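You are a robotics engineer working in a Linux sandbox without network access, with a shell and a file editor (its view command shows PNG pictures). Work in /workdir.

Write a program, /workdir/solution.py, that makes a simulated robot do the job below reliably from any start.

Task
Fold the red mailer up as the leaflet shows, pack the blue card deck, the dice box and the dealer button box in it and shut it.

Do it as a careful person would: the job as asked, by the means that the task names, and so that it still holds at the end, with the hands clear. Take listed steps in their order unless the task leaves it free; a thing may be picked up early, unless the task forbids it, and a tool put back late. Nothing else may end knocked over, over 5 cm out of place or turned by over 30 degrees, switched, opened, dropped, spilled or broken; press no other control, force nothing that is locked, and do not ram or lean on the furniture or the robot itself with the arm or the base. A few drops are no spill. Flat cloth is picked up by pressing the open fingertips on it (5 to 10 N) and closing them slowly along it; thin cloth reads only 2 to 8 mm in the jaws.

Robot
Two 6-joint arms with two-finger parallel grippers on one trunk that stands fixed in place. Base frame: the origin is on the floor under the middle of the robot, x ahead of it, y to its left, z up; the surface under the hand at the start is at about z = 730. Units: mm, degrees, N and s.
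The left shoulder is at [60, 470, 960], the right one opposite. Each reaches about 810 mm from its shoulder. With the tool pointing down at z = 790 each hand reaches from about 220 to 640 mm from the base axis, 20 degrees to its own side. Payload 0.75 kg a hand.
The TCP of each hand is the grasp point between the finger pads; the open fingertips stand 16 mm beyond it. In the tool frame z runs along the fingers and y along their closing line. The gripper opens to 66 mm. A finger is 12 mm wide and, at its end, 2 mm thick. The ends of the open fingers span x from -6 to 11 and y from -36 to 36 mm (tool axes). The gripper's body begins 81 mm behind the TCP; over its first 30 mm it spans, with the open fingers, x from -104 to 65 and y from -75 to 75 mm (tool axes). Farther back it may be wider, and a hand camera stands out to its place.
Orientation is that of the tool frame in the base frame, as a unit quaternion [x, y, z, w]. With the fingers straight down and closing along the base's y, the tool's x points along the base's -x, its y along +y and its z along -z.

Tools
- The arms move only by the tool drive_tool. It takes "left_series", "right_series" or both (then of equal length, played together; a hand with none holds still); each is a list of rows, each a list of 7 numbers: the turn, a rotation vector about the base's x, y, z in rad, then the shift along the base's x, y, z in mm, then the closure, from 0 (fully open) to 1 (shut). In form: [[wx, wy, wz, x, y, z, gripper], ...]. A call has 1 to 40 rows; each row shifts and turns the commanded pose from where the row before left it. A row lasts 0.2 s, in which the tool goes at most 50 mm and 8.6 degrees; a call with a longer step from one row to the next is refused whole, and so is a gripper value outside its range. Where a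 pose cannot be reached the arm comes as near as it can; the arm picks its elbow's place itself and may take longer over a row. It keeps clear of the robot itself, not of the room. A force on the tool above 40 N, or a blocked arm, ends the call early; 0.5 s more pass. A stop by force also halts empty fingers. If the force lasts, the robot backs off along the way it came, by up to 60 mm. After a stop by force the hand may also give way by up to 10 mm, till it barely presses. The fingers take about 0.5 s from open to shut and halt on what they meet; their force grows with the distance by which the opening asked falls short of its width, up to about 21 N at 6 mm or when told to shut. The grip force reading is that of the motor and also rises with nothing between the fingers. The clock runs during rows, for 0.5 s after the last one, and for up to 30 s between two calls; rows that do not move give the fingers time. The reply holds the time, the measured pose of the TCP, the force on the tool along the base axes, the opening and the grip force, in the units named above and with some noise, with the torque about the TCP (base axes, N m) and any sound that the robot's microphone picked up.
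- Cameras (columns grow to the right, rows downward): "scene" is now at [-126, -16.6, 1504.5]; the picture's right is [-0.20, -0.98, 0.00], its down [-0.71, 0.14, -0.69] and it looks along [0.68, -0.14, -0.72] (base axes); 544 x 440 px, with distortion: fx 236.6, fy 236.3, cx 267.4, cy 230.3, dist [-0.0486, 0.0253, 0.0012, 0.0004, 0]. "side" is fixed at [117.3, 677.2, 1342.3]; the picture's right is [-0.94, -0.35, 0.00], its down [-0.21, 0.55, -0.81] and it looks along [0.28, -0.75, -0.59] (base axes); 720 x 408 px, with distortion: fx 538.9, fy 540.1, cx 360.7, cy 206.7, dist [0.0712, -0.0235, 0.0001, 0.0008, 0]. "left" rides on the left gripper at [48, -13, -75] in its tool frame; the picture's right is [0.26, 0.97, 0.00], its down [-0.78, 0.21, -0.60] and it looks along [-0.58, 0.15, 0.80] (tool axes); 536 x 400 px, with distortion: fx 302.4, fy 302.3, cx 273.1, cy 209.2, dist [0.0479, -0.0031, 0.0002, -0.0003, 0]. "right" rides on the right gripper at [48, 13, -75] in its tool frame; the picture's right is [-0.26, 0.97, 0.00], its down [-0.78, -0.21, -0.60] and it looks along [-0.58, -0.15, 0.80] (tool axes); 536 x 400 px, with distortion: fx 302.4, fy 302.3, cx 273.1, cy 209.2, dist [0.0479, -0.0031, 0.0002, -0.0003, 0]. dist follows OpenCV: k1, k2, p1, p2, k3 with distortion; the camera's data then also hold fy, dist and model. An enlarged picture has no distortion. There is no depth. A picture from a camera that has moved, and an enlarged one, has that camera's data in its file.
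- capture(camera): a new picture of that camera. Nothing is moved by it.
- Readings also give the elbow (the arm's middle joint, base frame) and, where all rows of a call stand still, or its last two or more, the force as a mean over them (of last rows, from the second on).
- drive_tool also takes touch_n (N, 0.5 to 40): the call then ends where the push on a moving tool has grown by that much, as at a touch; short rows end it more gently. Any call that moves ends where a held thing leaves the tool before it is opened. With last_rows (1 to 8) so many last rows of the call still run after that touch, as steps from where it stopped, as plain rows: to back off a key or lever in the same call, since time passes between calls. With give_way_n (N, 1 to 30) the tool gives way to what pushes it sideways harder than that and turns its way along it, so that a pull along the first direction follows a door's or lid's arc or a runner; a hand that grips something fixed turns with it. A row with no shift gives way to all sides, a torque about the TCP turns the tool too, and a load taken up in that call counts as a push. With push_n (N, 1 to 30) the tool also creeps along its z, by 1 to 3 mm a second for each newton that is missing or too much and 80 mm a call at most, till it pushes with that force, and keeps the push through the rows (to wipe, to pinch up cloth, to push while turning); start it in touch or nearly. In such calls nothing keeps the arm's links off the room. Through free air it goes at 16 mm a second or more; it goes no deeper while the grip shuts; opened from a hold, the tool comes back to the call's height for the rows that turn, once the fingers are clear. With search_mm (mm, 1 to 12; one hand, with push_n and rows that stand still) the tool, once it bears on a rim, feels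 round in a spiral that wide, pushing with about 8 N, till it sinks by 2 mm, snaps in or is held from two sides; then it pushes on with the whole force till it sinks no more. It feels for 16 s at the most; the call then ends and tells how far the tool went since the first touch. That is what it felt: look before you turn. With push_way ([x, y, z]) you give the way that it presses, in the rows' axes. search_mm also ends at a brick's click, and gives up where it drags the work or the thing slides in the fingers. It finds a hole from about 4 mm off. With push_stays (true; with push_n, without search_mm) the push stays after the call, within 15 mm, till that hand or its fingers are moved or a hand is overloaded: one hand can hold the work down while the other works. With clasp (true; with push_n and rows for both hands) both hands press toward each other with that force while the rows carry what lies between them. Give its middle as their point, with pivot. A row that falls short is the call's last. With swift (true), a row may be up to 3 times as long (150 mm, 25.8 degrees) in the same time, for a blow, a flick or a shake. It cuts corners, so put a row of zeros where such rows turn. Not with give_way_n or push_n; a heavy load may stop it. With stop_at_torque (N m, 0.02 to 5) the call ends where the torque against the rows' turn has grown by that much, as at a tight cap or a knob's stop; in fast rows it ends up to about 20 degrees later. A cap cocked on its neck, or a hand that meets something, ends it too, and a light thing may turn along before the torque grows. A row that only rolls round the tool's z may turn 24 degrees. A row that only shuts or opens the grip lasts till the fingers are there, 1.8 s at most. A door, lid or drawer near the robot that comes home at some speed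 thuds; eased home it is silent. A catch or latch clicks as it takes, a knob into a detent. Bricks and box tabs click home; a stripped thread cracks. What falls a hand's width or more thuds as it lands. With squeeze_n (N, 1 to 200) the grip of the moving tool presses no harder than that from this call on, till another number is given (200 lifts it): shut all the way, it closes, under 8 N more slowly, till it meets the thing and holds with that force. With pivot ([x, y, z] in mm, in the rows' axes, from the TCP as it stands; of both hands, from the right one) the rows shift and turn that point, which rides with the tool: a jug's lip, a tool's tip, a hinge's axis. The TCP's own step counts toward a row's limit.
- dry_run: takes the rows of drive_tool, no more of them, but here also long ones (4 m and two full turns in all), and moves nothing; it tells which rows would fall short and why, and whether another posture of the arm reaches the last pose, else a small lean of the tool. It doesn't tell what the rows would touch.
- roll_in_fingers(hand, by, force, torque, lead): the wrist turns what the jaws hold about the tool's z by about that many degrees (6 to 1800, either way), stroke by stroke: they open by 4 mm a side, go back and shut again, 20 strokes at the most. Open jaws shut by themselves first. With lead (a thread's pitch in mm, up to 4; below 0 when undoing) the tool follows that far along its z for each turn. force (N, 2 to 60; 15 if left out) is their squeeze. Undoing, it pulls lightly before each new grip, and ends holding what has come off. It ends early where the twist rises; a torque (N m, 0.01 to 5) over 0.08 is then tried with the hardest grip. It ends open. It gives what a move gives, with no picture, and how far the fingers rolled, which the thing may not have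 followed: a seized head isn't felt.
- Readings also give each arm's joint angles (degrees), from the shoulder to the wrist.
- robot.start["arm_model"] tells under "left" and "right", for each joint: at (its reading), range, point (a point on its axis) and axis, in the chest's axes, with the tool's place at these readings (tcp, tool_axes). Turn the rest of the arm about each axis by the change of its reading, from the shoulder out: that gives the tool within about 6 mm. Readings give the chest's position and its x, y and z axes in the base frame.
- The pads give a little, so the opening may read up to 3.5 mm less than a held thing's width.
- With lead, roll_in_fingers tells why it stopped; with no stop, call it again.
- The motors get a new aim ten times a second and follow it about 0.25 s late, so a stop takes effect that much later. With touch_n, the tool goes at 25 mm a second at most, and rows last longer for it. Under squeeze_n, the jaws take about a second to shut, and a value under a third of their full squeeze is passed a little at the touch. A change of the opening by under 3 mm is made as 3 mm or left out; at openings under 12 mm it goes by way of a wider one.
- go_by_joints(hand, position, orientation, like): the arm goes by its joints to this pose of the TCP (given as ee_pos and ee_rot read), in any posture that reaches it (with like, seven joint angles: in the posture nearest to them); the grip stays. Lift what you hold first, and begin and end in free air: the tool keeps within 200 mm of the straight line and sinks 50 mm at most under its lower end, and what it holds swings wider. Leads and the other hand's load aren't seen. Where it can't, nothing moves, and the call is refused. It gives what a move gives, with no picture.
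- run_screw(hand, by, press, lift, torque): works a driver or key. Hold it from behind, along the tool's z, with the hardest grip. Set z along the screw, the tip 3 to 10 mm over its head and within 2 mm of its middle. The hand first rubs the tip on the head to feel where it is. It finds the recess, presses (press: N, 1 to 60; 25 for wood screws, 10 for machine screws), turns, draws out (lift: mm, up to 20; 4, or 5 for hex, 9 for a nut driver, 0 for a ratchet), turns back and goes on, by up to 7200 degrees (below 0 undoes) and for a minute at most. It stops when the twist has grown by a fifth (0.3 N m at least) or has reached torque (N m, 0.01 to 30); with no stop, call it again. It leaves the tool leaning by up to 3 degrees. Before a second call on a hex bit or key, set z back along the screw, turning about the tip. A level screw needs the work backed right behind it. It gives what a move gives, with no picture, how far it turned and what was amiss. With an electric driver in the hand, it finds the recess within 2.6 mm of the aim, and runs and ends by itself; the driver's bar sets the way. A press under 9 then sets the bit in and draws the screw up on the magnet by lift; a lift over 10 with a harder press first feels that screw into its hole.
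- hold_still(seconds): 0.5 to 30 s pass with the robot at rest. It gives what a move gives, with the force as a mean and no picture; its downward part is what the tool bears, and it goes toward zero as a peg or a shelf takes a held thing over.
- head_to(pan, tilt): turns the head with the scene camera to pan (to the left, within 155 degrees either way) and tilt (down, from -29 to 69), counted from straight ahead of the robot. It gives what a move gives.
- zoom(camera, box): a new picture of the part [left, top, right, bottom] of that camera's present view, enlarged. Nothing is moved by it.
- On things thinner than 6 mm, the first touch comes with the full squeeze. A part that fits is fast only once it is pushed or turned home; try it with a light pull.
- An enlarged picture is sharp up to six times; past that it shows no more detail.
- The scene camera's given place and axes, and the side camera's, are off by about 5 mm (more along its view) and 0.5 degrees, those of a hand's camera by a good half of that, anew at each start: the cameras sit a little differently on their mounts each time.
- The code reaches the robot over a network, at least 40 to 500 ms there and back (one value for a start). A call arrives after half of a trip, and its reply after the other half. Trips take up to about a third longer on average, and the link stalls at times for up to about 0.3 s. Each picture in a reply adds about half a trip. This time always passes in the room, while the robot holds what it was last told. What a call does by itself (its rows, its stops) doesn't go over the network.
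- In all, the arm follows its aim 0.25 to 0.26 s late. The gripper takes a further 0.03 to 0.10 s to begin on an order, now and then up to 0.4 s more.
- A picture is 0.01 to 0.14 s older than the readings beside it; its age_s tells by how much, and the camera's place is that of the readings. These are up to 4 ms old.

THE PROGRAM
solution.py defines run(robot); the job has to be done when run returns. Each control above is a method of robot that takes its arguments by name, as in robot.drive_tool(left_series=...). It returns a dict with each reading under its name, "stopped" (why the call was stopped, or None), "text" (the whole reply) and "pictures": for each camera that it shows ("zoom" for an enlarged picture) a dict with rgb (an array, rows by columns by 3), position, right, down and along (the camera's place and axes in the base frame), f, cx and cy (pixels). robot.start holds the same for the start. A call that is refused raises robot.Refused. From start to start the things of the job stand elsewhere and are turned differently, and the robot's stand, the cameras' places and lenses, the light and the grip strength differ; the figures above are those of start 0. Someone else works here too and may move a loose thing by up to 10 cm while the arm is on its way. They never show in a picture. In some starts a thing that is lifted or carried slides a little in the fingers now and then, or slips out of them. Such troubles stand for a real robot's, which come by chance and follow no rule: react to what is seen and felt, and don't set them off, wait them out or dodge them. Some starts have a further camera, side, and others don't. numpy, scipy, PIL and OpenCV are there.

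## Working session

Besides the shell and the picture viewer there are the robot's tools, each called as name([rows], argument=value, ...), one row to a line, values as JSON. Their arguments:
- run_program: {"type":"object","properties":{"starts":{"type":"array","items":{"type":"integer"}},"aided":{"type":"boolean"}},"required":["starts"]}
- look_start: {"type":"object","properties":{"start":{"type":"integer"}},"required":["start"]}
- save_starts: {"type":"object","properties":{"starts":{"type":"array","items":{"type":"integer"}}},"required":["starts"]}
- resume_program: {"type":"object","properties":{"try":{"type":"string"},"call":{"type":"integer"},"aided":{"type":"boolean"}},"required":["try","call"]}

Start 0 reads:
clock: 0.0
left_ee_pos: [343.5, 80.8, 971.7]
left_ee_rot: [0.002, 1.0, 0.009, -0.007]
left_wrist_force: [0.8, 0.1, 0.5]
left_wrist_torque: [0.01, 0.0, -0.02]
left_gripper_width: 66.0
left_grasp_force: 0.0
left_joint angles: [53.9, 26.6, 0.0, 69.2, 0.1, 85.5, 53.7]
left_elbow: [170.0, 318.2, 1202.0]
right_ee_pos: [430.0, -280.2, 994.2]
right_ee_rot: [-0.002, 1.0, -0.004, -0.009]
right_wrist_force: [0.9, -0.1, -0.1]
right_wrist_torque: [-0.01, 0.04, 0.02]
right_gripper_width: 66.0
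right_grasp_force: 0.1
right_joint angles: [27.1, 12.5, 0.0, 86.3, 0.0, 82.3, 26.9]
right_elbow: [169.7, -413.9, 1240.0]
chest position: [0.1, -0.1, 960.1]
chest axes: [[1.0, 0.0004, 0.0], [-0.0004, 1.0, 0.0], [0.0, 0.0, 1.0]]
head pan, tilt: [-11.6, 46.4]
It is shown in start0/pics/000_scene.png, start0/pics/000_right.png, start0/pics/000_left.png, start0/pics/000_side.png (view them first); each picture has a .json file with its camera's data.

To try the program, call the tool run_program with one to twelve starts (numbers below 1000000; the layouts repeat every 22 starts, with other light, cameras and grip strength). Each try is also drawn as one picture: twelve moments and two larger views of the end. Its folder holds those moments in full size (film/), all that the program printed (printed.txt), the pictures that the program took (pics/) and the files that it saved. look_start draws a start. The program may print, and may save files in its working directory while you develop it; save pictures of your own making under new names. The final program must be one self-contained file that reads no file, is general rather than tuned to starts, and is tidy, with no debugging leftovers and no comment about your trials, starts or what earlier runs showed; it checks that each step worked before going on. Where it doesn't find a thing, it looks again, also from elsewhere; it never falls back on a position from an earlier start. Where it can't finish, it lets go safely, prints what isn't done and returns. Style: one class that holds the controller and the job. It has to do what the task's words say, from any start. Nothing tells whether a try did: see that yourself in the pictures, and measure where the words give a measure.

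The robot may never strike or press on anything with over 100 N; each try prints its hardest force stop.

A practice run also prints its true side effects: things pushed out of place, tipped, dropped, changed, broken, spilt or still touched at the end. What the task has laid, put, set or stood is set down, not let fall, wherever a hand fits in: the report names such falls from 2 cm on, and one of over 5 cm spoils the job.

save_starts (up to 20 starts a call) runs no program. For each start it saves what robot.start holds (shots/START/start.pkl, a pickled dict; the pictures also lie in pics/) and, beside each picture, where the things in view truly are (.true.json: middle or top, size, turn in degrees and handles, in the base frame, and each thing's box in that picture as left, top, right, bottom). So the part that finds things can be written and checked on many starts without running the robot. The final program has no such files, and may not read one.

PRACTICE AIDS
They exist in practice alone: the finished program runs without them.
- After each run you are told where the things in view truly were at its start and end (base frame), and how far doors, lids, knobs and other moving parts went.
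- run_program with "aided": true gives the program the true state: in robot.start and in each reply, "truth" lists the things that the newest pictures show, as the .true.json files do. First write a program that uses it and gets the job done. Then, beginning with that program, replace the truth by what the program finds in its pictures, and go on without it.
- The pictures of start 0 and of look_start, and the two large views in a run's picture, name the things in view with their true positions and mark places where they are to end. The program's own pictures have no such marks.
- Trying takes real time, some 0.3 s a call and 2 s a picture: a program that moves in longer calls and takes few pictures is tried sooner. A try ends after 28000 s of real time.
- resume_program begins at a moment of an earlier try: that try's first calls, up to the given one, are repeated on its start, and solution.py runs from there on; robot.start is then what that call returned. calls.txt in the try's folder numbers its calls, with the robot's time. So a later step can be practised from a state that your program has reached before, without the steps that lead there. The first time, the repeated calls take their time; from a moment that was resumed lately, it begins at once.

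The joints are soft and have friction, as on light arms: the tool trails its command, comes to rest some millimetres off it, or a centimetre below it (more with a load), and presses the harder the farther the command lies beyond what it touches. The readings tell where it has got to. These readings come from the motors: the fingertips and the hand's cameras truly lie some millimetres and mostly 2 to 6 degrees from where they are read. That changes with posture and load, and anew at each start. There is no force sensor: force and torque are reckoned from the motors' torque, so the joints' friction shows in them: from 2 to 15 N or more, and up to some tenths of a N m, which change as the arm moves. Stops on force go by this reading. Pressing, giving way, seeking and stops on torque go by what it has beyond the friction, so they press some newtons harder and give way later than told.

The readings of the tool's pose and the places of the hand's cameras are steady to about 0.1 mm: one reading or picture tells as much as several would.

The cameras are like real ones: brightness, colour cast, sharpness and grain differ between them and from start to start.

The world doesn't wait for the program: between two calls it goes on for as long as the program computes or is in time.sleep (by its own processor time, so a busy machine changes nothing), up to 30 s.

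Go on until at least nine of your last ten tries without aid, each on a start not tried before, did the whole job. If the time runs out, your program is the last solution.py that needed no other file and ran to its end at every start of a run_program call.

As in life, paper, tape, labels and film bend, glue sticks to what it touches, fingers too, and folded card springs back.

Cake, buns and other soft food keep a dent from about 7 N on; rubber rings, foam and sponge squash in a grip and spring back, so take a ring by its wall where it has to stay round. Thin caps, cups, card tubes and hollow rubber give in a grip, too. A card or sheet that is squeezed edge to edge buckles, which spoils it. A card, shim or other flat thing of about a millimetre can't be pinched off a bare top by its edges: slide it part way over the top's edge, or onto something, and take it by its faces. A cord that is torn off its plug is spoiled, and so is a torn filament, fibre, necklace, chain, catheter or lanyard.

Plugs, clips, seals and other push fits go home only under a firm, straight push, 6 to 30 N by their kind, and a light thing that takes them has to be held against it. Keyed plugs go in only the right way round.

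```bash
cd /workdir; ls -laR . | head -60; nproc; free -g; python3 -c "import cv2, numpy, scipy; print(cv2.__version__, numpy.__version__, scipy.__version__)"
```

```text
.:
total 16
drwxr-xr-x  4 agent agent 4096 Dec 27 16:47 .
drwxr-xr-x 22 root  root  4096 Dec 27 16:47 ..
drwxr-xr-x  2 agent agent 4096 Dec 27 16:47 pics
drwxr-xr-x  3 agent agent 4096 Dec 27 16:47 start0

./pics:
total 8
drwxr-xr-x 2 agent agent 4096 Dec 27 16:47 .
drwxr-xr-x 4 agent agent 4096 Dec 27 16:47 ..

./start0:
total 12
drwxr-xr-x 3 agent agent 4096 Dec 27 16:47 .
drwxr-xr-x 4 agent agent 4096 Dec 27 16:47 ..
drwxr-xr-x 2 agent agent 4096 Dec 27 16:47 pics

./start0/pics:
total 1212
drwxr-xr-x 2 agent agent   4096 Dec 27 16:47 .
drwxr-xr-x 3 agent agent   4096 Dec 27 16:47 ..
-rw-r--r-- 1 agent agent    271 Jan  1  1970 000_left.json
-rw-r--r-- 1 agent agent 300035 Jan  1  1970 000_left.png
-rw-r--r-- 1 agent agent    278 Jan  1  1970 000_right.json
-rw-r--r-- 1 agent agent 219365 Jan  1  1970 000_right.png
-rw-r--r-- 1 agent agent    276 Jan  1  1970 000_scene.json
-rw-r--r-- 1 agent agent 310813 Jan  1  1970 000_scene.png
-rw-r--r-- 1 agent agent    273 Jan  1  1970 000_side.json
-rw-r--r-- 1 agent agent 380798 Jan  1  1970 000_side.png
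2
               total        used        free      shared  buff/cache   available
Mem:               3           0           3           0           0           3
Swap:              0           0           0
4.12.0 2.3.5 1.16.1
```

View /workdir/start0/pics/000_scene.png

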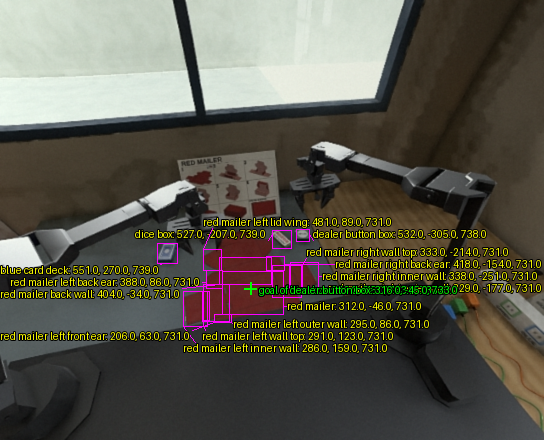

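View /workdir/start0/pics/000_right.png

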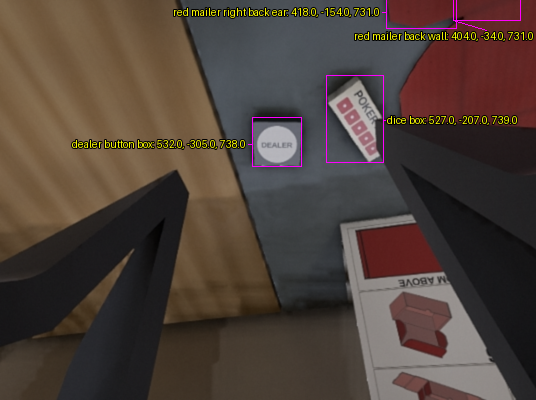

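View /workdir/start0/pics/000_left.png

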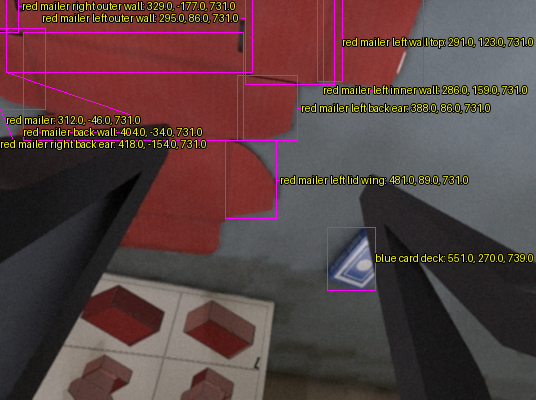

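View /workdir/start0/pics/000_side.png

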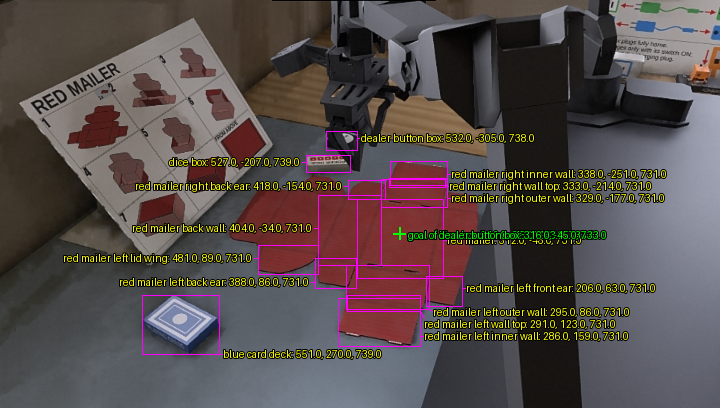

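save_starts(starts=[0,1,2,3,4,5,6,7,8,9,10,11,12,13,14,15,16,17,18,19])

```text
shots/0: start.pkl, pics/000_scene.true.json, pics/000_right.true.json, pics/000_left.true.json, pics/000_side.true.json
shots/1: start.pkl, pics/000_scene.true.json, pics/000_right.true.json, pics/000_left.true.json, pics/000_side.true.json
shots/2: start.pkl, pics/000_scene.true.json, pics/000_right.true.json, pics/000_left.true.json, pics/000_side.true.json
shots/3: start.pkl, pics/000_scene.true.json, pics/000_right.true.json, pics/000_left.true.json, pics/000_side.true.json
shots/4: start.pkl, pics/000_scene.true.json, pics/000_right.true.json, pics/000_left.true.json, pics/000_side.true.json
shots/5: start.pkl, pics/000_scene.true.json, pics/000_right.true.json, pics/000_left.true.json, pics/000_side.true.json
shots/6: start.pkl, pics/000_scene.true.json, pics/000_right.true.json, pics/000_left.true.json, pics/000_side.true.json
shots/7: start.pkl, pics/000_scene.true.json, pics/000_right.true.json, pics/000_left.true.json, pics/000_side.true.json
shots/8: start.pkl, pics/000_scene.true.json, pics/000_right.true.json, pics/000_left.true.json, pics/000_side.true.json
shots/9: start.pkl, pics/000_scene.true.json, pics/000_right.true.json, pics/000_left.true.json, pics/000_side.true.json
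shots/10: start.pkl, pics/000_scene.true.json, pics/000_right.true.json, pics/000_left.true.json, pics/000_side.true.json
shots/11: start.pkl, pics/000_scene.true.json, pics/000_right.true.json, pics/000_left.true.json, pics/000_side.true.json
shots/12: start.pkl, pics/000_scene.true.json, pics/000_right.true.json, pics/000_left.true.json, pics/000_side.true.json
shots/13: start.pkl, pics/000_scene.true.json, pics/000_right.true.json, pics/000_left.true.json, pics/000_side.true.json
shots/14: start.pkl, pics/000_scene.true.json, pics/000_right.true.json, pics/000_left.true.json, pics/000_side.true.json
shots/15: start.pkl, pics/000_scene.true.json, pics/000_right.true.json, pics/000_left.true.json, pics/000_side.true.json
shots/16: start.pkl, pics/000_scene.true.json, pics/000_right.true.json, pics/000_left.true.json, pics/000_side.true.json
shots/17: start.pkl, pics/000_scene.true.json, pics/000_right.true.json, pics/000_left.true.json, pics/000_side.true.json
shots/18: start.pkl, pics/000_scene.true.json, pics/000_right.true.json, pics/000_left.true.json, pics/000_side.true.json
shots/19: start.pkl, pics/000_scene.true.json, pics/000_right.true.json, pics/000_left.true.json, pics/000_side.true.json
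```

```bash
cd /workdir; cat start0/pics/*.json; ls -R shots | head -40
```

```text
{"position": [296.6, 67.4, 1047.2], "right": [-0.2542, 0.9669, 0.02], "down": [0.7842, 0.194, 0.5894], "along": [0.5661, 0.1656, -0.8076], "f": 302.4, "cx": 273.1, "cy": 209.2, "fy": 302.3, "dist": [0.0479, -0.0031, 0.0002, -0.0003, 0], "model": "radial", "age_s": 0.047}{"position": [382.9, -266.6, 1070.1], "right": [0.2516, 0.9677, -0.0137], "down": [0.7871, -0.1963, 0.5846], "along": [0.5631, -0.1578, -0.8111], "f": 302.4, "cx": 273.1, "cy": 209.2, "fy": 302.3, "dist": [0.0479, -0.0031, 0.0002, -0.0003, 0], "model": "radial", "age_s": 0.025}{"position": [-126.0, -16.6, 1504.5], "right": [-0.2002, -0.9798, 0.0], "down": [-0.7094, 0.1449, -0.6897], "along": [0.6758, -0.1381, -0.7241], "f": 236.6, "cx": 267.4, "cy": 230.3, "fy": 236.3, "dist": [-0.0486, 0.0253, 0.0012, 0.0004, 0], "model": "radial", "age_s": 0.041}{"position": [117.3, 677.2, 1342.3], "right": [-0.9353, -0.3539, 0.0], "down": [-0.2099, 0.5546, -0.8052], "along": [0.285, -0.7531, -0.593], "f": 538.9, "cx": 360.7, "cy": 206.7, "fy": 540.1, "dist": [0.0712, -0.0235, 0.0001, 0.0008, 0], "model": "radial", "age_s": 0.108}shots:
0
1
10
11
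12
13
14
15
16
17
18
19
2
3
4
5
6
7
8
9

shots/0:
pics
start.pkl

shots/0/pics:
000_left.json
000_left.png
000_left.true.json
000_right.json
000_right.png
000_right.true.json
000_scene.json
000_scene.png
000_scene.true.json
000_side.json
000_side.png
000_side.true.json
```

```bash
cd /workdir; cat shots/0/pics/000_scene.true.json; echo; python3 -c "
import pickle
d=pickle.load(open('shots/0/start.pkl','rb'))
for k,v in d.items():
    if k=='pictures':
        for c,p in v.items(): print(c,{a:(b.shape if hasattr(b,'shape') else b) for a,b in p.items()})
    else: print(k,':',v)
"
```

```text
{"time_s": 0.0, "things": [{"name": "red mailer", "centre": [312.0, -46.0, 731.0], "size": [196.0, 118.0, 3.0], "yaw": -83.0, "tilt": 0, "foot_top_z": [730.0, 733.0], "box": [222, 271, 283, 314]}, {"name": "blue card deck", "centre": [551.0, 270.0, 739.0], "size": [58.0, 89.0, 18.0], "yaw": -101.0, "tilt": 0, "foot_top_z": [730.0, 748.0], "box": [157, 243, 177, 263]}, {"name": "red mailer inside", "top": [316.0, -45.0, 733.0], "size": [152.0, 91.0], "yaw": -83.0}, {"name": "dice box", "centre": [527.0, -207.0, 739.0], "size": [88.0, 36.0, 18.0], "yaw": 27.0, "tilt": 0, "foot_top_z": [730.0, 748.0], "box": [272, 230, 291, 248]}, {"name": "dealer button box", "centre": [532.0, -305.0, 738.0], "size": [54.0, 54.0, 17.0], "yaw": 78.0, "tilt": 0, "foot_top_z": [730.0, 747.0], "box": [296, 229, 309, 241]}, {"name": "red mailer left back ear", "centre": [388.0, 86.0, 731.0], "handles": [[381.0, 106.0, 731.0]], "moves": "turns", "axis": [0.99, 0.13, 0.0], "pivot": [393.0, 60.0, 731.0], "now": 0.0, "shut_open": [90.0, 0.0], "box": [206, 270, 222, 288]}, {"name": "red mailer left outer wall", "centre": [295.0, 86.0, 731.0], "moves": "turns", "axis": [0.99, 0.13, 0.0], "pivot": [300.0, 52.0, 731.0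], "now": -0.0, "shut_open": [90.0, 0.0], "box": [203, 284, 229, 321]}, {"name": "red mailer left wall top", "centre": [291.0, 123.0, 731.0], "moves": "turns", "axis": [0.99, 0.13, 0.0], "pivot": [291.0, 119.0, 731.0], "now": 0.0, "shut_open": [90.0, 0.0], "box": [202, 291, 209, 320]}, {"name": "red mailer left inner wall", "centre": [286.0, 159.0, 731.0], "handles": [[283.0, 185.0, 731.0]], "moves": "turns", "axis": [0.99, 0.13, 0.0], "pivot": [290.0, 126.0, 731.0], "now": 0.0, "shut_open": [90.0, 0.0], "box": [183, 291, 207, 326]}, {"name": "red mailer back wall", "centre": [404.0, -34.0, 731.0], "moves": "turns", "axis": [0.13, -0.99, 0.0], "pivot": [371.0, -38.0, 731.0], "now": -0.0, "shut_open": [90.0, 0.0], "box": [219, 257, 271, 284]}, {"name": "red mailer left front ear", "centre": [206.0, 63.0, 731.0], "handles": [[207.0, 84.0, 731.0]], "moves": "turns", "axis": [0.99, 0.13, 0.0], "pivot": [207.0, 37.0, 731.0], "now": -0.0, "shut_open": [90.0, 0.0], "box": [214, 314, 231, 322]}, {"name": "red mailer left lid wing", "centre": [481.0, 89.0, 731.0], "handles": [[489.0, 116.0, 731.0]], "moves": "turns", "axis": [0.99, 0.13, 0.0], "pivot": [482.0, 64.0, 731.0], "now": 0.0, "shut_open": [90.0, 0.0], "box": [203, 249, 221, 270]}, {"name": "red mailer right inner wall", "centre": [338.0, -251.0, 731.0], "handles": [[341.0, -276.0, 731.0]], "moves": "turns", "axis": [-0.99, -0.13, 0.0], "pivot": [334.0, -217.0, 731.0], "now": 0.0, "shut_open": [90.0, 0.0], "box": [290, 262, 318, 290]}, {"name": "red mailer right wall top", "centre": [333.0, -214.0, 731.0], "moves": "turns", "axis": [-0.99, -0.13, 0.0], "pivot": [333.0, -211.0, 731.0], "now": 0.0, "shut_open": [90.0, 0.0], "box": [289, 265, 302, 290]}, {"name": "red mailer right back ear", "centre": [418.0, -154.0, 731.0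], "handles": [[417.0, -175.0, 731.0]], "moves": "turns", "axis": [-0.99, -0.13, 0.0], "pivot": [417.0, -128.0, 731.0], "now": 0.0, "shut_open": [90.0, 0.0], "box": [266, 256, 284, 270]}, {"name": "red mailer right outer wall", "centre": [329.0, -177.0, 731.0], "moves": "turns", "axis": [-0.99, -0.13, 0.0], "pivot": [324.0, -143.0, 731.0], "now": -0.0, "shut_open": [90.0, 0.0], "box": [272, 265, 301, 297]}]}
stopped : None
text : clock: 0.0
left_ee_pos: [343.5, 80.8, 971.7]
left_ee_rot: [0.002, 1.0, 0.009, -0.007]
left_wrist_force: [0.8, 0.1, 0.5]
left_wrist_torque: [0.01, 0.0, -0.02]
left_gripper_width: 66.0
left_grasp_force: 0.0
left_joint angles: [53.9, 26.6, 0.0, 69.2, 0.1, 85.5, 53.7]
left_elbow: [170.0, 318.2, 1202.0]
right_ee_pos: [430.0, -280.2, 994.2]
right_ee_rot: [-0.002, 1.0, -0.004, -0.009]
right_wrist_force: [0.9, -0.1, -0.1]
right_wrist_torque: [-0.01, 0.04, 0.02]
right_gripper_width: 66.0
right_grasp_force: 0.1
right_joint angles: [27.1, 12.5, 0.0, 86.3, 0.0, 82.3, 26.9]
right_elbow: [169.7, -413.9, 1240.0]
chest position: [0.1, -0.1, 960.1]
chest axes: [[1.0, 0.0004, 0.0], [-0.0004, 1.0, 0.0], [0.0, 0.0, 1.0]]
head pan, tilt: [-11.6, 46.4]
clock : 0.0
left_ee_pos : [343.5, 80.8, 971.7]
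left_ee_rot : [0.002, 1.0, 0.009, -0.007]
left_wrist_force : [0.8, 0.1, 0.5]
left_wrist_torque : [0.01, 0.0, -0.02]
left_gripper_width : 66.0
left_grasp_force : 0.0
left_joint angles : [53.9, 26.6, 0.0, 69.2, 0.1, 85.5, 53.7]
left_elbow : [170.0, 318.2, 1202.0]
right_ee_pos : [430.0, -280.2, 994.2]
right_ee_rot : [-0.002, 1.0, -0.004, -0.009]
right_wrist_force : [0.9, -0.1, -0.1]
right_wrist_torque : [-0.01, 0.04, 0.02]
right_gripper_width : 66.0
right_grasp_force : 0.1
right_joint angles : [27.1, 12.5, 0.0, 86.3, 0.0, 82.3, 26.9]
right_elbow : [169.7, -413.9, 1240.0]
chest position : [0.1, -0.1, 960.1]
chest axes : [[1.0, 0.0004, 0.0], [-0.0004, 1.0, 0.0], [0.0, 0.0, 1.0]]
head pan, tilt : [-11.6, 46.4]
scene {'position': (3,), 'right': (3,), 'down': (3,), 'along': (3,), 'f': 236.6, 'cx': 267.4, 'cy': 230.3, 'fy': 236.3, 'dist': (5,), 'model': 'radial', 'age_s': 0.041, 'rgb': (440, 544, 3)}
right {'position': (3,), 'right': (3,), 'down': (3,), 'along': (3,), 'f': 302.4, 'cx': 273.1, 'cy': 209.2, 'fy': 302.3, 'dist': (5,), 'model': 'radial', 'age_s': 0.025, 'rgb': (400, 536, 3)}
left {'position': (3,), 'right': (3,), 'down': (3,), 'along': (3,), 'f': 302.4, 'cx': 273.1, 'cy': 209.2, 'fy': 302.3, 'dist': (5,), 'model': 'radial', 'age_s': 0.047, 'rgb': (400, 536, 3)}
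side {'position': (3,), 'right': (3,), 'down': (3,), 'along': (3,), 'f': 538.9, 'cx': 360.7, 'cy': 206.7, 'fy': 540.1, 'dist': (5,), 'model': 'radial', 'age_s': 0.108, 'rgb': (408, 720, 3)}
arm_model : {'left': {'at': [53.91, 26.6, 0.0, 69.21, 0.09, 85.49, 53.68], 'range': [[-175.0, 175.0], [-104.0, 70.0], [0.0, 0.0], [2.0, 178.0], [-175.0, 175.0], [-105.0, 126.0], [-175.0, 175.0]], 'point': [[60.0, 470.0, -48.0], [60.0, 470.0, 0.0], [60.0, 470.0, 0.0], [170.5, 318.4, 241.6], [287.7, 157.6, 221.3], [346.3, 77.2, 211.2], [344.7, 79.0, 106.5]], 'axis': [[0.0, 0.0, -1.0], [0.8081, 0.589, 0.0], [0.0, 0.0, 0.0], [0.8081, 0.589, 0.0], [-0.586, 0.804, 0.1012], [0.808, 0.5891, -0.0015], [0.0145, -0.0174, 0.9997]], 'slides': [False, False, False, False, False, False, False], 'tcp': [343.4, 80.7, 11.5], 'tool_axes': [[-0.9999, 0.0031, 0.0138], [0.0034, 0.9998, 0.0174], [-0.0137, 0.0174, -0.9998]]}, 'right': {'at': [27.14, 12.51, 0.0, 86.35, 0.04, 82.33, 26.9], 'range': [[-175.0, 175.0], [-104.0, 70.0], [0.0, 0.0], [2.0, 178.0], [-175.0, 175.0], [-105.0, 126.0], [-175.0, 175.0]], 'point': [[60.0, -470.0, -48.0], [60.0, -470.0, 0.0], [60.0, -470.0, 0.0], [169.6, -413.8, 280.0], [345.4, -323.7, 249.2], [433.4, -278.6, 233.8], [431.4, -279.6, 129.1]], 'axis': [[0.0, 0.0, 1.0], [-0.4561, 0.8899, 0.0], [0.0, 0.0, 0.0], [-0.4561, 0.8899, 0.0], [0.8793, 0.4507, -0.154], [-0.456, 0.89, 0.0007], [-0.0187, -0.0088, -0.9998]], 'slides': [False, False, False, False, False, False, False], 'tcp': [429.7, -280.4, 34.1], 'tool_axes': [[-0.9998, -0.0031, 0.018], [-0.0033, 1.0, -0.0088], [-0.0179, -0.0088, -0.9998]]}}
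```

```bash
cd /workdir; python3 -c "
from PIL import Image
im=Image.open('shots/0/pics/000_side.png'); im.resize((1440,816),Image.LANCZOS).save('/tmp/a.png')
im=Image.open('shots/0/pics/000_scene.png').crop((130,130,380,350)); im.resize((1250,1100),Image.LANCZOS).save('/tmp/b.png')
"
```

```text
(no output)
```

View /tmp/a.png

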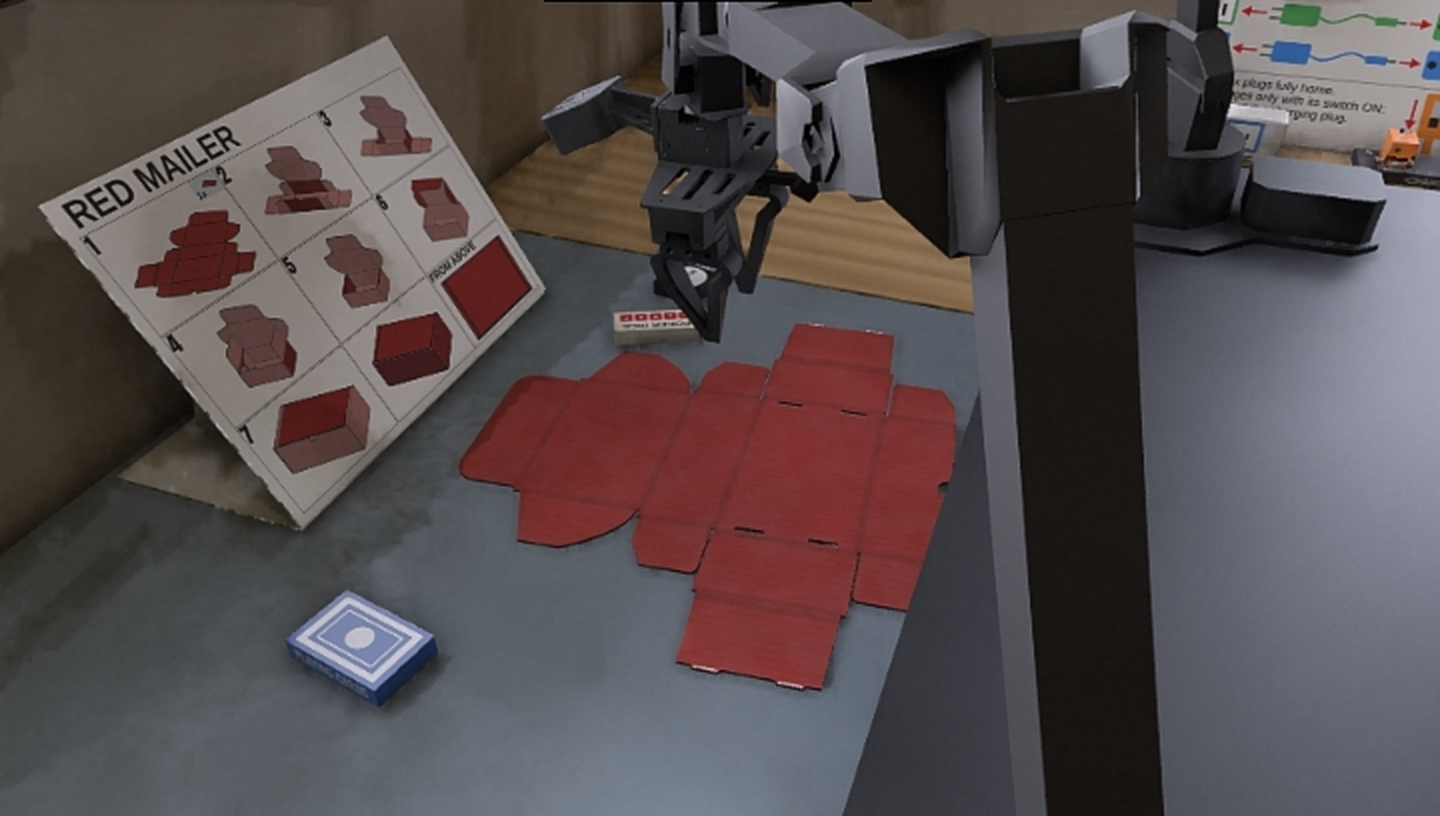

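```bash
cd /workdir; python3 -c "
import json,glob,pickle
for s in range(20):
    th={}
    for f in glob.glob(f'shots/{s}/pics/*.true.json'):
        for t in json.load(open(f))['things']: th[t['name']]=t
    d=pickle.load(open(f'shots/{s}/start.pkl','rb'))
    print(s, list(d['pictures']), d['left_ee_pos'], d['right_ee_pos'], d['head pan, tilt'], d['chest position'])
    for n,t in th.items():
        if 'size' in t: print('   ',n,t.get('centre',t.get('top')),t['size'],t['yaw'],t.get('foot_top_z'))
    print('   ',len(th))
"
python3 -c "
import json,glob
names={}
for f in glob.glob('/workdir/shots/*/pics/*.true.json'):
    for t in json.load(open(f))['things']: names[t['name']]=names.get(t['name'],0)+1
print(names)
"
```

```text
0 ['scene', 'right', 'left', 'side'] [343.5, 80.8, 971.7] [430.0, -280.2, 994.2] [-11.6, 46.4] [0.1, -0.1, 960.1]
    red mailer [312.0, -46.0, 731.0] [196.0, 118.0, 3.0] -83.0 [730.0, 733.0]
    blue card deck [551.0, 270.0, 739.0] [58.0, 89.0, 18.0] -101.0 [730.0, 748.0]
    red mailer inside [316.0, -45.0, 733.0] [152.0, 91.0] -83.0 None
    dice box [527.0, -207.0, 739.0] [88.0, 36.0, 18.0] 27.0 [730.0, 748.0]
    dealer button box [532.0, -305.0, 738.0] [54.0, 54.0, 17.0] 78.0 [730.0, 747.0]
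    16
1 ['scene', 'right', 'left', 'side'] [282.0, 63.5, 1042.2] [371.3, -248.9, 1035.1] [-8.2, 49.0] [0.2, -0.2, 960.1]
    red mailer [331.0, -42.0, 731.0] [196.0, 118.0, 3.0] -110.0 [730.0, 733.0]
    blue card deck [550.0, 213.0, 739.0] [58.0, 89.0, 18.0] 22.0 [730.0, 748.0]
    red mailer inside [335.0, -43.0, 733.0] [152.0, 91.0] -110.0 None
    dice box [581.0, -295.0, 739.0] [88.0, 36.0, 18.0] 27.0 [730.0, 748.0]
    dealer button box [440.0, -313.0, 738.0] [54.0, 54.0, 17.0] -1.0 [730.0, 747.0]
    16
2 ['scene', 'right', 'left', 'side'] [345.6, 69.3, 990.8] [439.5, -308.8, 1037.2] [-12.1, 51.2] [-0.1, -0.1, 960.0]
    red mailer [296.0, -7.0, 731.0] [196.0, 118.0, 3.0] -60.0 [730.0, 733.0]
    blue card deck [459.0, 239.0, 739.0] [58.0, 89.0, 18.0] 41.0 [730.0, 748.0]
    red mailer inside [299.0, -5.0, 733.0] [152.0, 91.0] -60.0 None
    dice box [395.0, -288.0, 739.0] [88.0, 36.0, 18.0] 5.0 [730.0, 748.0]
    dealer button box [574.0, -313.0, 738.0] [54.0, 54.0, 17.0] 63.0 [730.0, 747.0]
    16
3 ['scene', 'right', 'left', 'side'] [286.0, -26.5, 931.1] [352.3, -427.6, 1029.5] [-1.6, 56.8] [0.1, 0.1, 960.1]
    red mailer [261.0, -151.0, 731.0] [196.0, 118.0, 3.0] -108.0 [730.0, 733.0]
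    blue card deck [435.0, 97.0, 739.0] [58.0, 89.0, 18.0] 102.0 [730.0, 748.0]
    red mailer inside [265.0, -153.0, 733.0] [152.0, 91.0] -108.0 None
    dice box [556.0, -379.0, 739.0] [88.0, 36.0, 18.0] 164.0 [730.0, 748.0]
    dealer button box [379.0, -431.0, 738.0] [54.0, 54.0, 17.0] 155.0 [730.0, 747.0]
    16
4 ['scene', 'right', 'left', 'side'] [340.2, 95.5, 1020.8] [378.8, -277.3, 1044.9] [6.0, 53.6] [0.0, -0.1, 959.9]
    red mailer [273.0, -51.0, 731.0] [196.0, 118.0, 3.0] -110.0 [730.0, 733.0]
    blue card deck [570.0, 262.0, 739.0] [58.0, 89.0, 18.0] -48.0 [730.0, 748.0]
    red mailer inside [277.0, -52.0, 733.0] [152.0, 91.0] -110.0 None
    dice box [559.0, -289.0, 739.0] [88.0, 36.0, 18.0] 116.0 [730.0, 748.0]
    dealer button box [305.0, -308.0, 738.0] [54.0, 54.0, 17.0] 23.0 [730.0, 747.0]
    16
5 ['scene', 'right', 'left', 'side'] [346.4, 65.6, 960.2] [449.7, -387.0, 1056.4] [-0.4, 50.6] [0.1, -0.2, 960.0]
    red mailer [291.0, -51.0, 731.0] [196.0, 118.0, 3.0] -91.0 [730.0, 733.0]
    blue card deck [526.0, 190.0, 739.0] [58.0, 89.0, 18.0] 115.0 [730.0, 748.0]
    red mailer inside [295.0, -51.0, 733.0] [152.0, 91.0] -91.0 None
    dice box [440.0, -354.0, 739.0] [88.0, 36.0, 18.0] 151.0 [730.0, 748.0]
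    dealer button box [477.0, -251.0, 738.0] [54.0, 54.0, 17.0] 68.0 [730.0, 747.0]
    16
6 ['scene', 'right', 'left', 'side'] [287.1, -23.0, 971.6] [361.7, -426.1, 993.8] [1.7, 61.7] [0.0, -0.0, 959.9]
    red mailer [277.0, -158.0, 731.0] [196.0, 118.0, 3.0] -60.0 [730.0, 733.0]
    blue card deck [453.0, 101.0, 739.0] [58.0, 89.0, 18.0] 60.0 [730.0, 748.0]
    red mailer inside [280.0, -156.0, 733.0] [152.0, 91.0] -60.0 None
    dice box [528.0, -331.0, 739.0] [88.0, 36.0, 18.0] 83.0 [730.0, 748.0]
    dealer button box [400.0, -409.0, 738.0] [54.0, 54.0, 17.0] 23.0 [730.0, 747.0]
    16
7 ['scene', 'right', 'left', 'side'] [282.9, 63.8, 1048.1] [349.9, -228.1, 1027.8] [2.0, 52.3] [-0.1, -0.1, 960.0]
    red mailer [352.0, 54.0, 731.0] [196.0, 118.0, 3.0] -130.0 [730.0, 733.0]
    blue card deck [563.0, 269.0, 739.0] [58.0, 89.0, 18.0] 141.0 [730.0, 748.0]
    red mailer inside [355.0, 51.0, 733.0] [152.0, 91.0] -130.0 None
    dice box [571.0, -299.0, 739.0] [88.0, 36.0, 18.0] -64.0 [730.0, 748.0]
    dealer button box [320.0, -342.0, 738.0] [54.0, 54.0, 17.0] 137.0 [730.0, 747.0]
    16
8 ['scene', 'right', 'left', 'side'] [376.5, 179.4, 973.4] [356.2, -219.1, 1031.5] [7.1, 60.6] [0.0, -0.2, 960.0]
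    red mailer [313.0, 26.0, 731.0] [196.0, 118.0, 3.0] -75.0 [730.0, 733.0]
    blue card deck [434.0, 261.0, 739.0] [58.0, 89.0, 18.0] 104.0 [730.0, 748.0]
    red mailer inside [317.0, 27.0, 733.0] [152.0, 91.0] -75.0 None
    dice box [487.0, -166.0, 739.0] [88.0, 36.0, 18.0] 102.0 [730.0, 748.0]
    dealer button box [425.0, -296.0, 738.0] [54.0, 54.0, 17.0] -20.0 [730.0, 747.0]
    16
9 ['scene', 'right', 'left', 'side'] [339.7, 95.2, 965.8] [374.7, -184.2, 985.4] [0.6, 53.0] [0.0, -0.0, 960.0]
    red mailer [313.0, -12.0, 731.0] [196.0, 118.0, 3.0] -116.0 [730.0, 733.0]
    blue card deck [426.0, 323.0, 739.0] [58.0, 89.0, 18.0] 162.0 [730.0, 748.0]
    red mailer inside [317.0, -14.0, 733.0] [152.0, 91.0] -116.0 None
    dice box [346.0, -286.0, 739.0] [88.0, 36.0, 18.0] 135.0 [730.0, 748.0]
    dealer button box [517.0, -264.0, 738.0] [54.0, 54.0, 17.0] -175.0 [730.0, 747.0]
    16
10 ['scene', 'right', 'left', 'side'] [352.4, 13.4, 1002.9] [379.0, -336.6, 1029.5] [-26.6, 61.5] [-0.1, 0.1, 960.1]
    red mailer [291.0, -114.0, 731.0] [196.0, 118.0, 3.0] -97.0 [730.0, 733.0]
    blue card deck [513.0, 92.0, 739.0] [58.0, 89.0, 18.0] 106.0 [730.0, 748.0]
    red mailer inside [295.0, -115.0, 733.0] [152.0, 91.0] -97.0 None
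    dice box [549.0, -316.0, 739.0] [88.0, 36.0, 18.0] -57.0 [730.0, 748.0]
    dealer button box [404.0, -350.0, 738.0] [54.0, 54.0, 17.0] -47.0 [730.0, 747.0]
    16
11 ['scene', 'right', 'left', 'side'] [285.9, 40.6, 1058.1] [393.7, -304.0, 982.4] [-2.7, 46.6] [-0.1, 0.1, 960.2]
    red mailer [279.0, -90.0, 731.0] [196.0, 118.0, 3.0] -113.0 [730.0, 733.0]
    blue card deck [434.0, 173.0, 739.0] [58.0, 89.0, 18.0] 160.0 [730.0, 748.0]
    red mailer inside [282.0, -92.0, 733.0] [152.0, 91.0] -113.0 None
    dice box [400.0, -391.0, 739.0] [88.0, 36.0, 18.0] 131.0 [730.0, 748.0]
    dealer button box [581.0, -332.0, 738.0] [54.0, 54.0, 17.0] -90.0 [730.0, 747.0]
    16
12 ['scene', 'right', 'left', 'side'] [384.5, 162.3, 978.1] [386.4, -159.0, 982.7] [-11.1, 51.0] [0.1, -0.0, 960.0]
    red mailer [264.0, 23.0, 731.0] [196.0, 118.0, 3.0] -108.0 [730.0, 733.0]
    blue card deck [515.0, 314.0, 739.0] [58.0, 89.0, 18.0] -142.0 [730.0, 748.0]
    red mailer inside [268.0, 21.0, 733.0] [152.0, 91.0] -108.0 None
    dice box [431.0, -311.0, 739.0] [88.0, 36.0, 18.0] 71.0 [730.0, 748.0]
    dealer button box [515.0, -197.0, 738.0] [54.0, 54.0, 17.0] -17.0 [730.0, 747.0]
    16
13 ['scene', 'right', 'left', 'side'] [330.1, 126.8, 1042.0] [420.7, -220.3, 966.8] [12.9, 57.0] [0.1, 0.1, 960.0]
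    red mailer [256.0, 11.0, 731.0] [196.0, 118.0, 3.0] -75.0 [730.0, 733.0]
    blue card deck [526.0, 313.0, 739.0] [58.0, 89.0, 18.0] 139.0 [730.0, 748.0]
    red mailer inside [260.0, 12.0, 733.0] [152.0, 91.0] -75.0 None
    dice box [535.0, -213.0, 739.0] [88.0, 36.0, 18.0] 64.0 [730.0, 748.0]
    dealer button box [489.0, -314.0, 738.0] [54.0, 54.0, 17.0] 135.0 [730.0, 747.0]
    16
14 ['scene', 'right', 'left', 'side'] [288.4, -1.2, 997.6] [385.5, -308.5, 991.2] [-10.7, 63.6] [-0.1, -0.2, 960.0]
    red mailer [264.0, -138.0, 731.0] [196.0, 118.0, 3.0] -75.0 [730.0, 733.0]
    blue card deck [464.0, 213.0, 739.0] [58.0, 89.0, 18.0] -22.0 [730.0, 748.0]
    red mailer inside [268.0, -137.0, 733.0] [152.0, 91.0] -75.0 None
    dice box [441.0, -311.0, 739.0] [88.0, 36.0, 18.0] 18.0 [730.0, 748.0]
    dealer button box [558.0, -305.0, 738.0] [54.0, 54.0, 17.0] 117.0 [730.0, 747.0]
    16
15 ['scene', 'right', 'left', 'side'] [334.1, 116.0, 1030.6] [338.5, -245.4, 1036.4] [-9.4, 60.5] [-0.2, 0.1, 960.0]
    red mailer [300.0, 2.0, 731.0] [196.0, 118.0, 3.0] -113.0 [730.0, 733.0]
    blue card deck [450.0, 235.0, 739.0] [58.0, 89.0, 18.0] -122.0 [730.0, 748.0]
    red mailer inside [304.0, 0.0, 733.0] [152.0, 91.0] -113.0 None
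    dice box [361.0, -277.0, 739.0] [88.0, 36.0, 18.0] -62.0 [730.0, 748.0]
    dealer button box [531.0, -345.0, 738.0] [54.0, 54.0, 17.0] -123.0 [730.0, 747.0]
    16
16 ['scene', 'right', 'left', 'side'] [348.5, 51.2, 980.4] [392.2, -290.4, 990.0] [-9.7, 60.0] [0.1, -0.0, 960.1]
    red mailer [282.0, -85.0, 731.0] [196.0, 118.0, 3.0] -84.0 [730.0, 733.0]
    blue card deck [555.0, 157.0, 739.0] [58.0, 89.0, 18.0] 20.0 [730.0, 748.0]
    red mailer inside [286.0, -85.0, 733.0] [152.0, 91.0] -84.0 None
    dice box [526.0, -262.0, 739.0] [88.0, 36.0, 18.0] 161.0 [730.0, 748.0]
    dealer button box [515.0, -362.0, 738.0] [54.0, 54.0, 17.0] -150.0 [730.0, 747.0]
    16
17 ['scene', 'right', 'left', 'side'] [393.7, 139.6, 965.4] [347.3, -232.3, 1058.6] [-7.5, 58.2] [-0.0, 0.1, 959.9]
    red mailer [306.0, -18.0, 731.0] [196.0, 118.0, 3.0] -98.0 [730.0, 733.0]
    blue card deck [546.0, 266.0, 739.0] [58.0, 89.0, 18.0] 8.0 [730.0, 748.0]
    red mailer inside [310.0, -18.0, 733.0] [152.0, 91.0] -98.0 None
    dice box [546.0, -264.0, 739.0] [88.0, 36.0, 18.0] 163.0 [730.0, 748.0]
    dealer button box [442.0, -244.0, 738.0] [54.0, 54.0, 17.0] 76.0 [730.0, 747.0]
    16
18 ['scene', 'right', 'left', 'side'] [346.9, 65.0, 988.2] [404.0, -225.2, 958.6] [-1.5, 57.9] [-0.0, -0.1, 959.9]
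    red mailer [291.0, -24.0, 731.0] [196.0, 118.0, 3.0] -99.0 [730.0, 733.0]
    blue card deck [513.0, 262.0, 739.0] [58.0, 89.0, 18.0] 125.0 [730.0, 748.0]
    red mailer inside [294.0, -25.0, 733.0] [152.0, 91.0] -99.0 None
    dice box [578.0, -252.0, 739.0] [88.0, 36.0, 18.0] -34.0 [730.0, 748.0]
    dealer button box [402.0, -305.0, 738.0] [54.0, 54.0, 17.0] -48.0 [730.0, 747.0]
    16
19 ['scene', 'right', 'left', 'side'] [282.3, 63.6, 1059.9] [352.5, -224.9, 1061.3] [-6.4, 65.4] [0.2, 0.0, 959.9]
    red mailer [306.0, -38.0, 731.0] [196.0, 118.0, 3.0] -110.0 [730.0, 733.0]
    blue card deck [499.0, 248.0, 739.0] [58.0, 89.0, 18.0] 144.0 [730.0, 748.0]
    red mailer inside [310.0, -40.0, 733.0] [152.0, 91.0] -110.0 None
    dice box [516.0, -279.0, 739.0] [88.0, 36.0, 18.0] 40.0 [730.0, 748.0]
    dealer button box [425.0, -334.0, 738.0] [54.0, 54.0, 17.0] 93.0 [730.0, 747.0]
    16
{'red mailer': 80, 'blue card deck': 80, 'red mailer inside': 80, 'dice box': 80, 'dealer button box': 80, 'red mailer left outer wall': 80, 'red mailer left wall top': 76, 'red mailer left front ear': 64, 'red mailer left inner wall': 68, 'red mailer left back ear': 68, 'red mailer front wall': 40, 'red mailer back wall': 76, 'red mailer left lid wing': 52, 'red mailer lid': 48, 'red mailer right outer wall': 60, 'red mailer right lid wing': 60, 'red mailer right inner wall': 56, 'red mailer right wall top': 56, 'red mailer right back ear': 64, 'red mailer tuck flap': 8, 'red mailer right front ear': 4}
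```

```bash
cd /workdir; python3 -c "
from PIL import Image
W=Image.new('RGB',(544*4,440*3))
for i in range(12):
    W.paste(Image.open(f'shots/{i}/pics/000_scene.png'),((i%4)*544,(i//4)*440))
W.save('/tmp/a.png')
"
```

```text
(no output)
```

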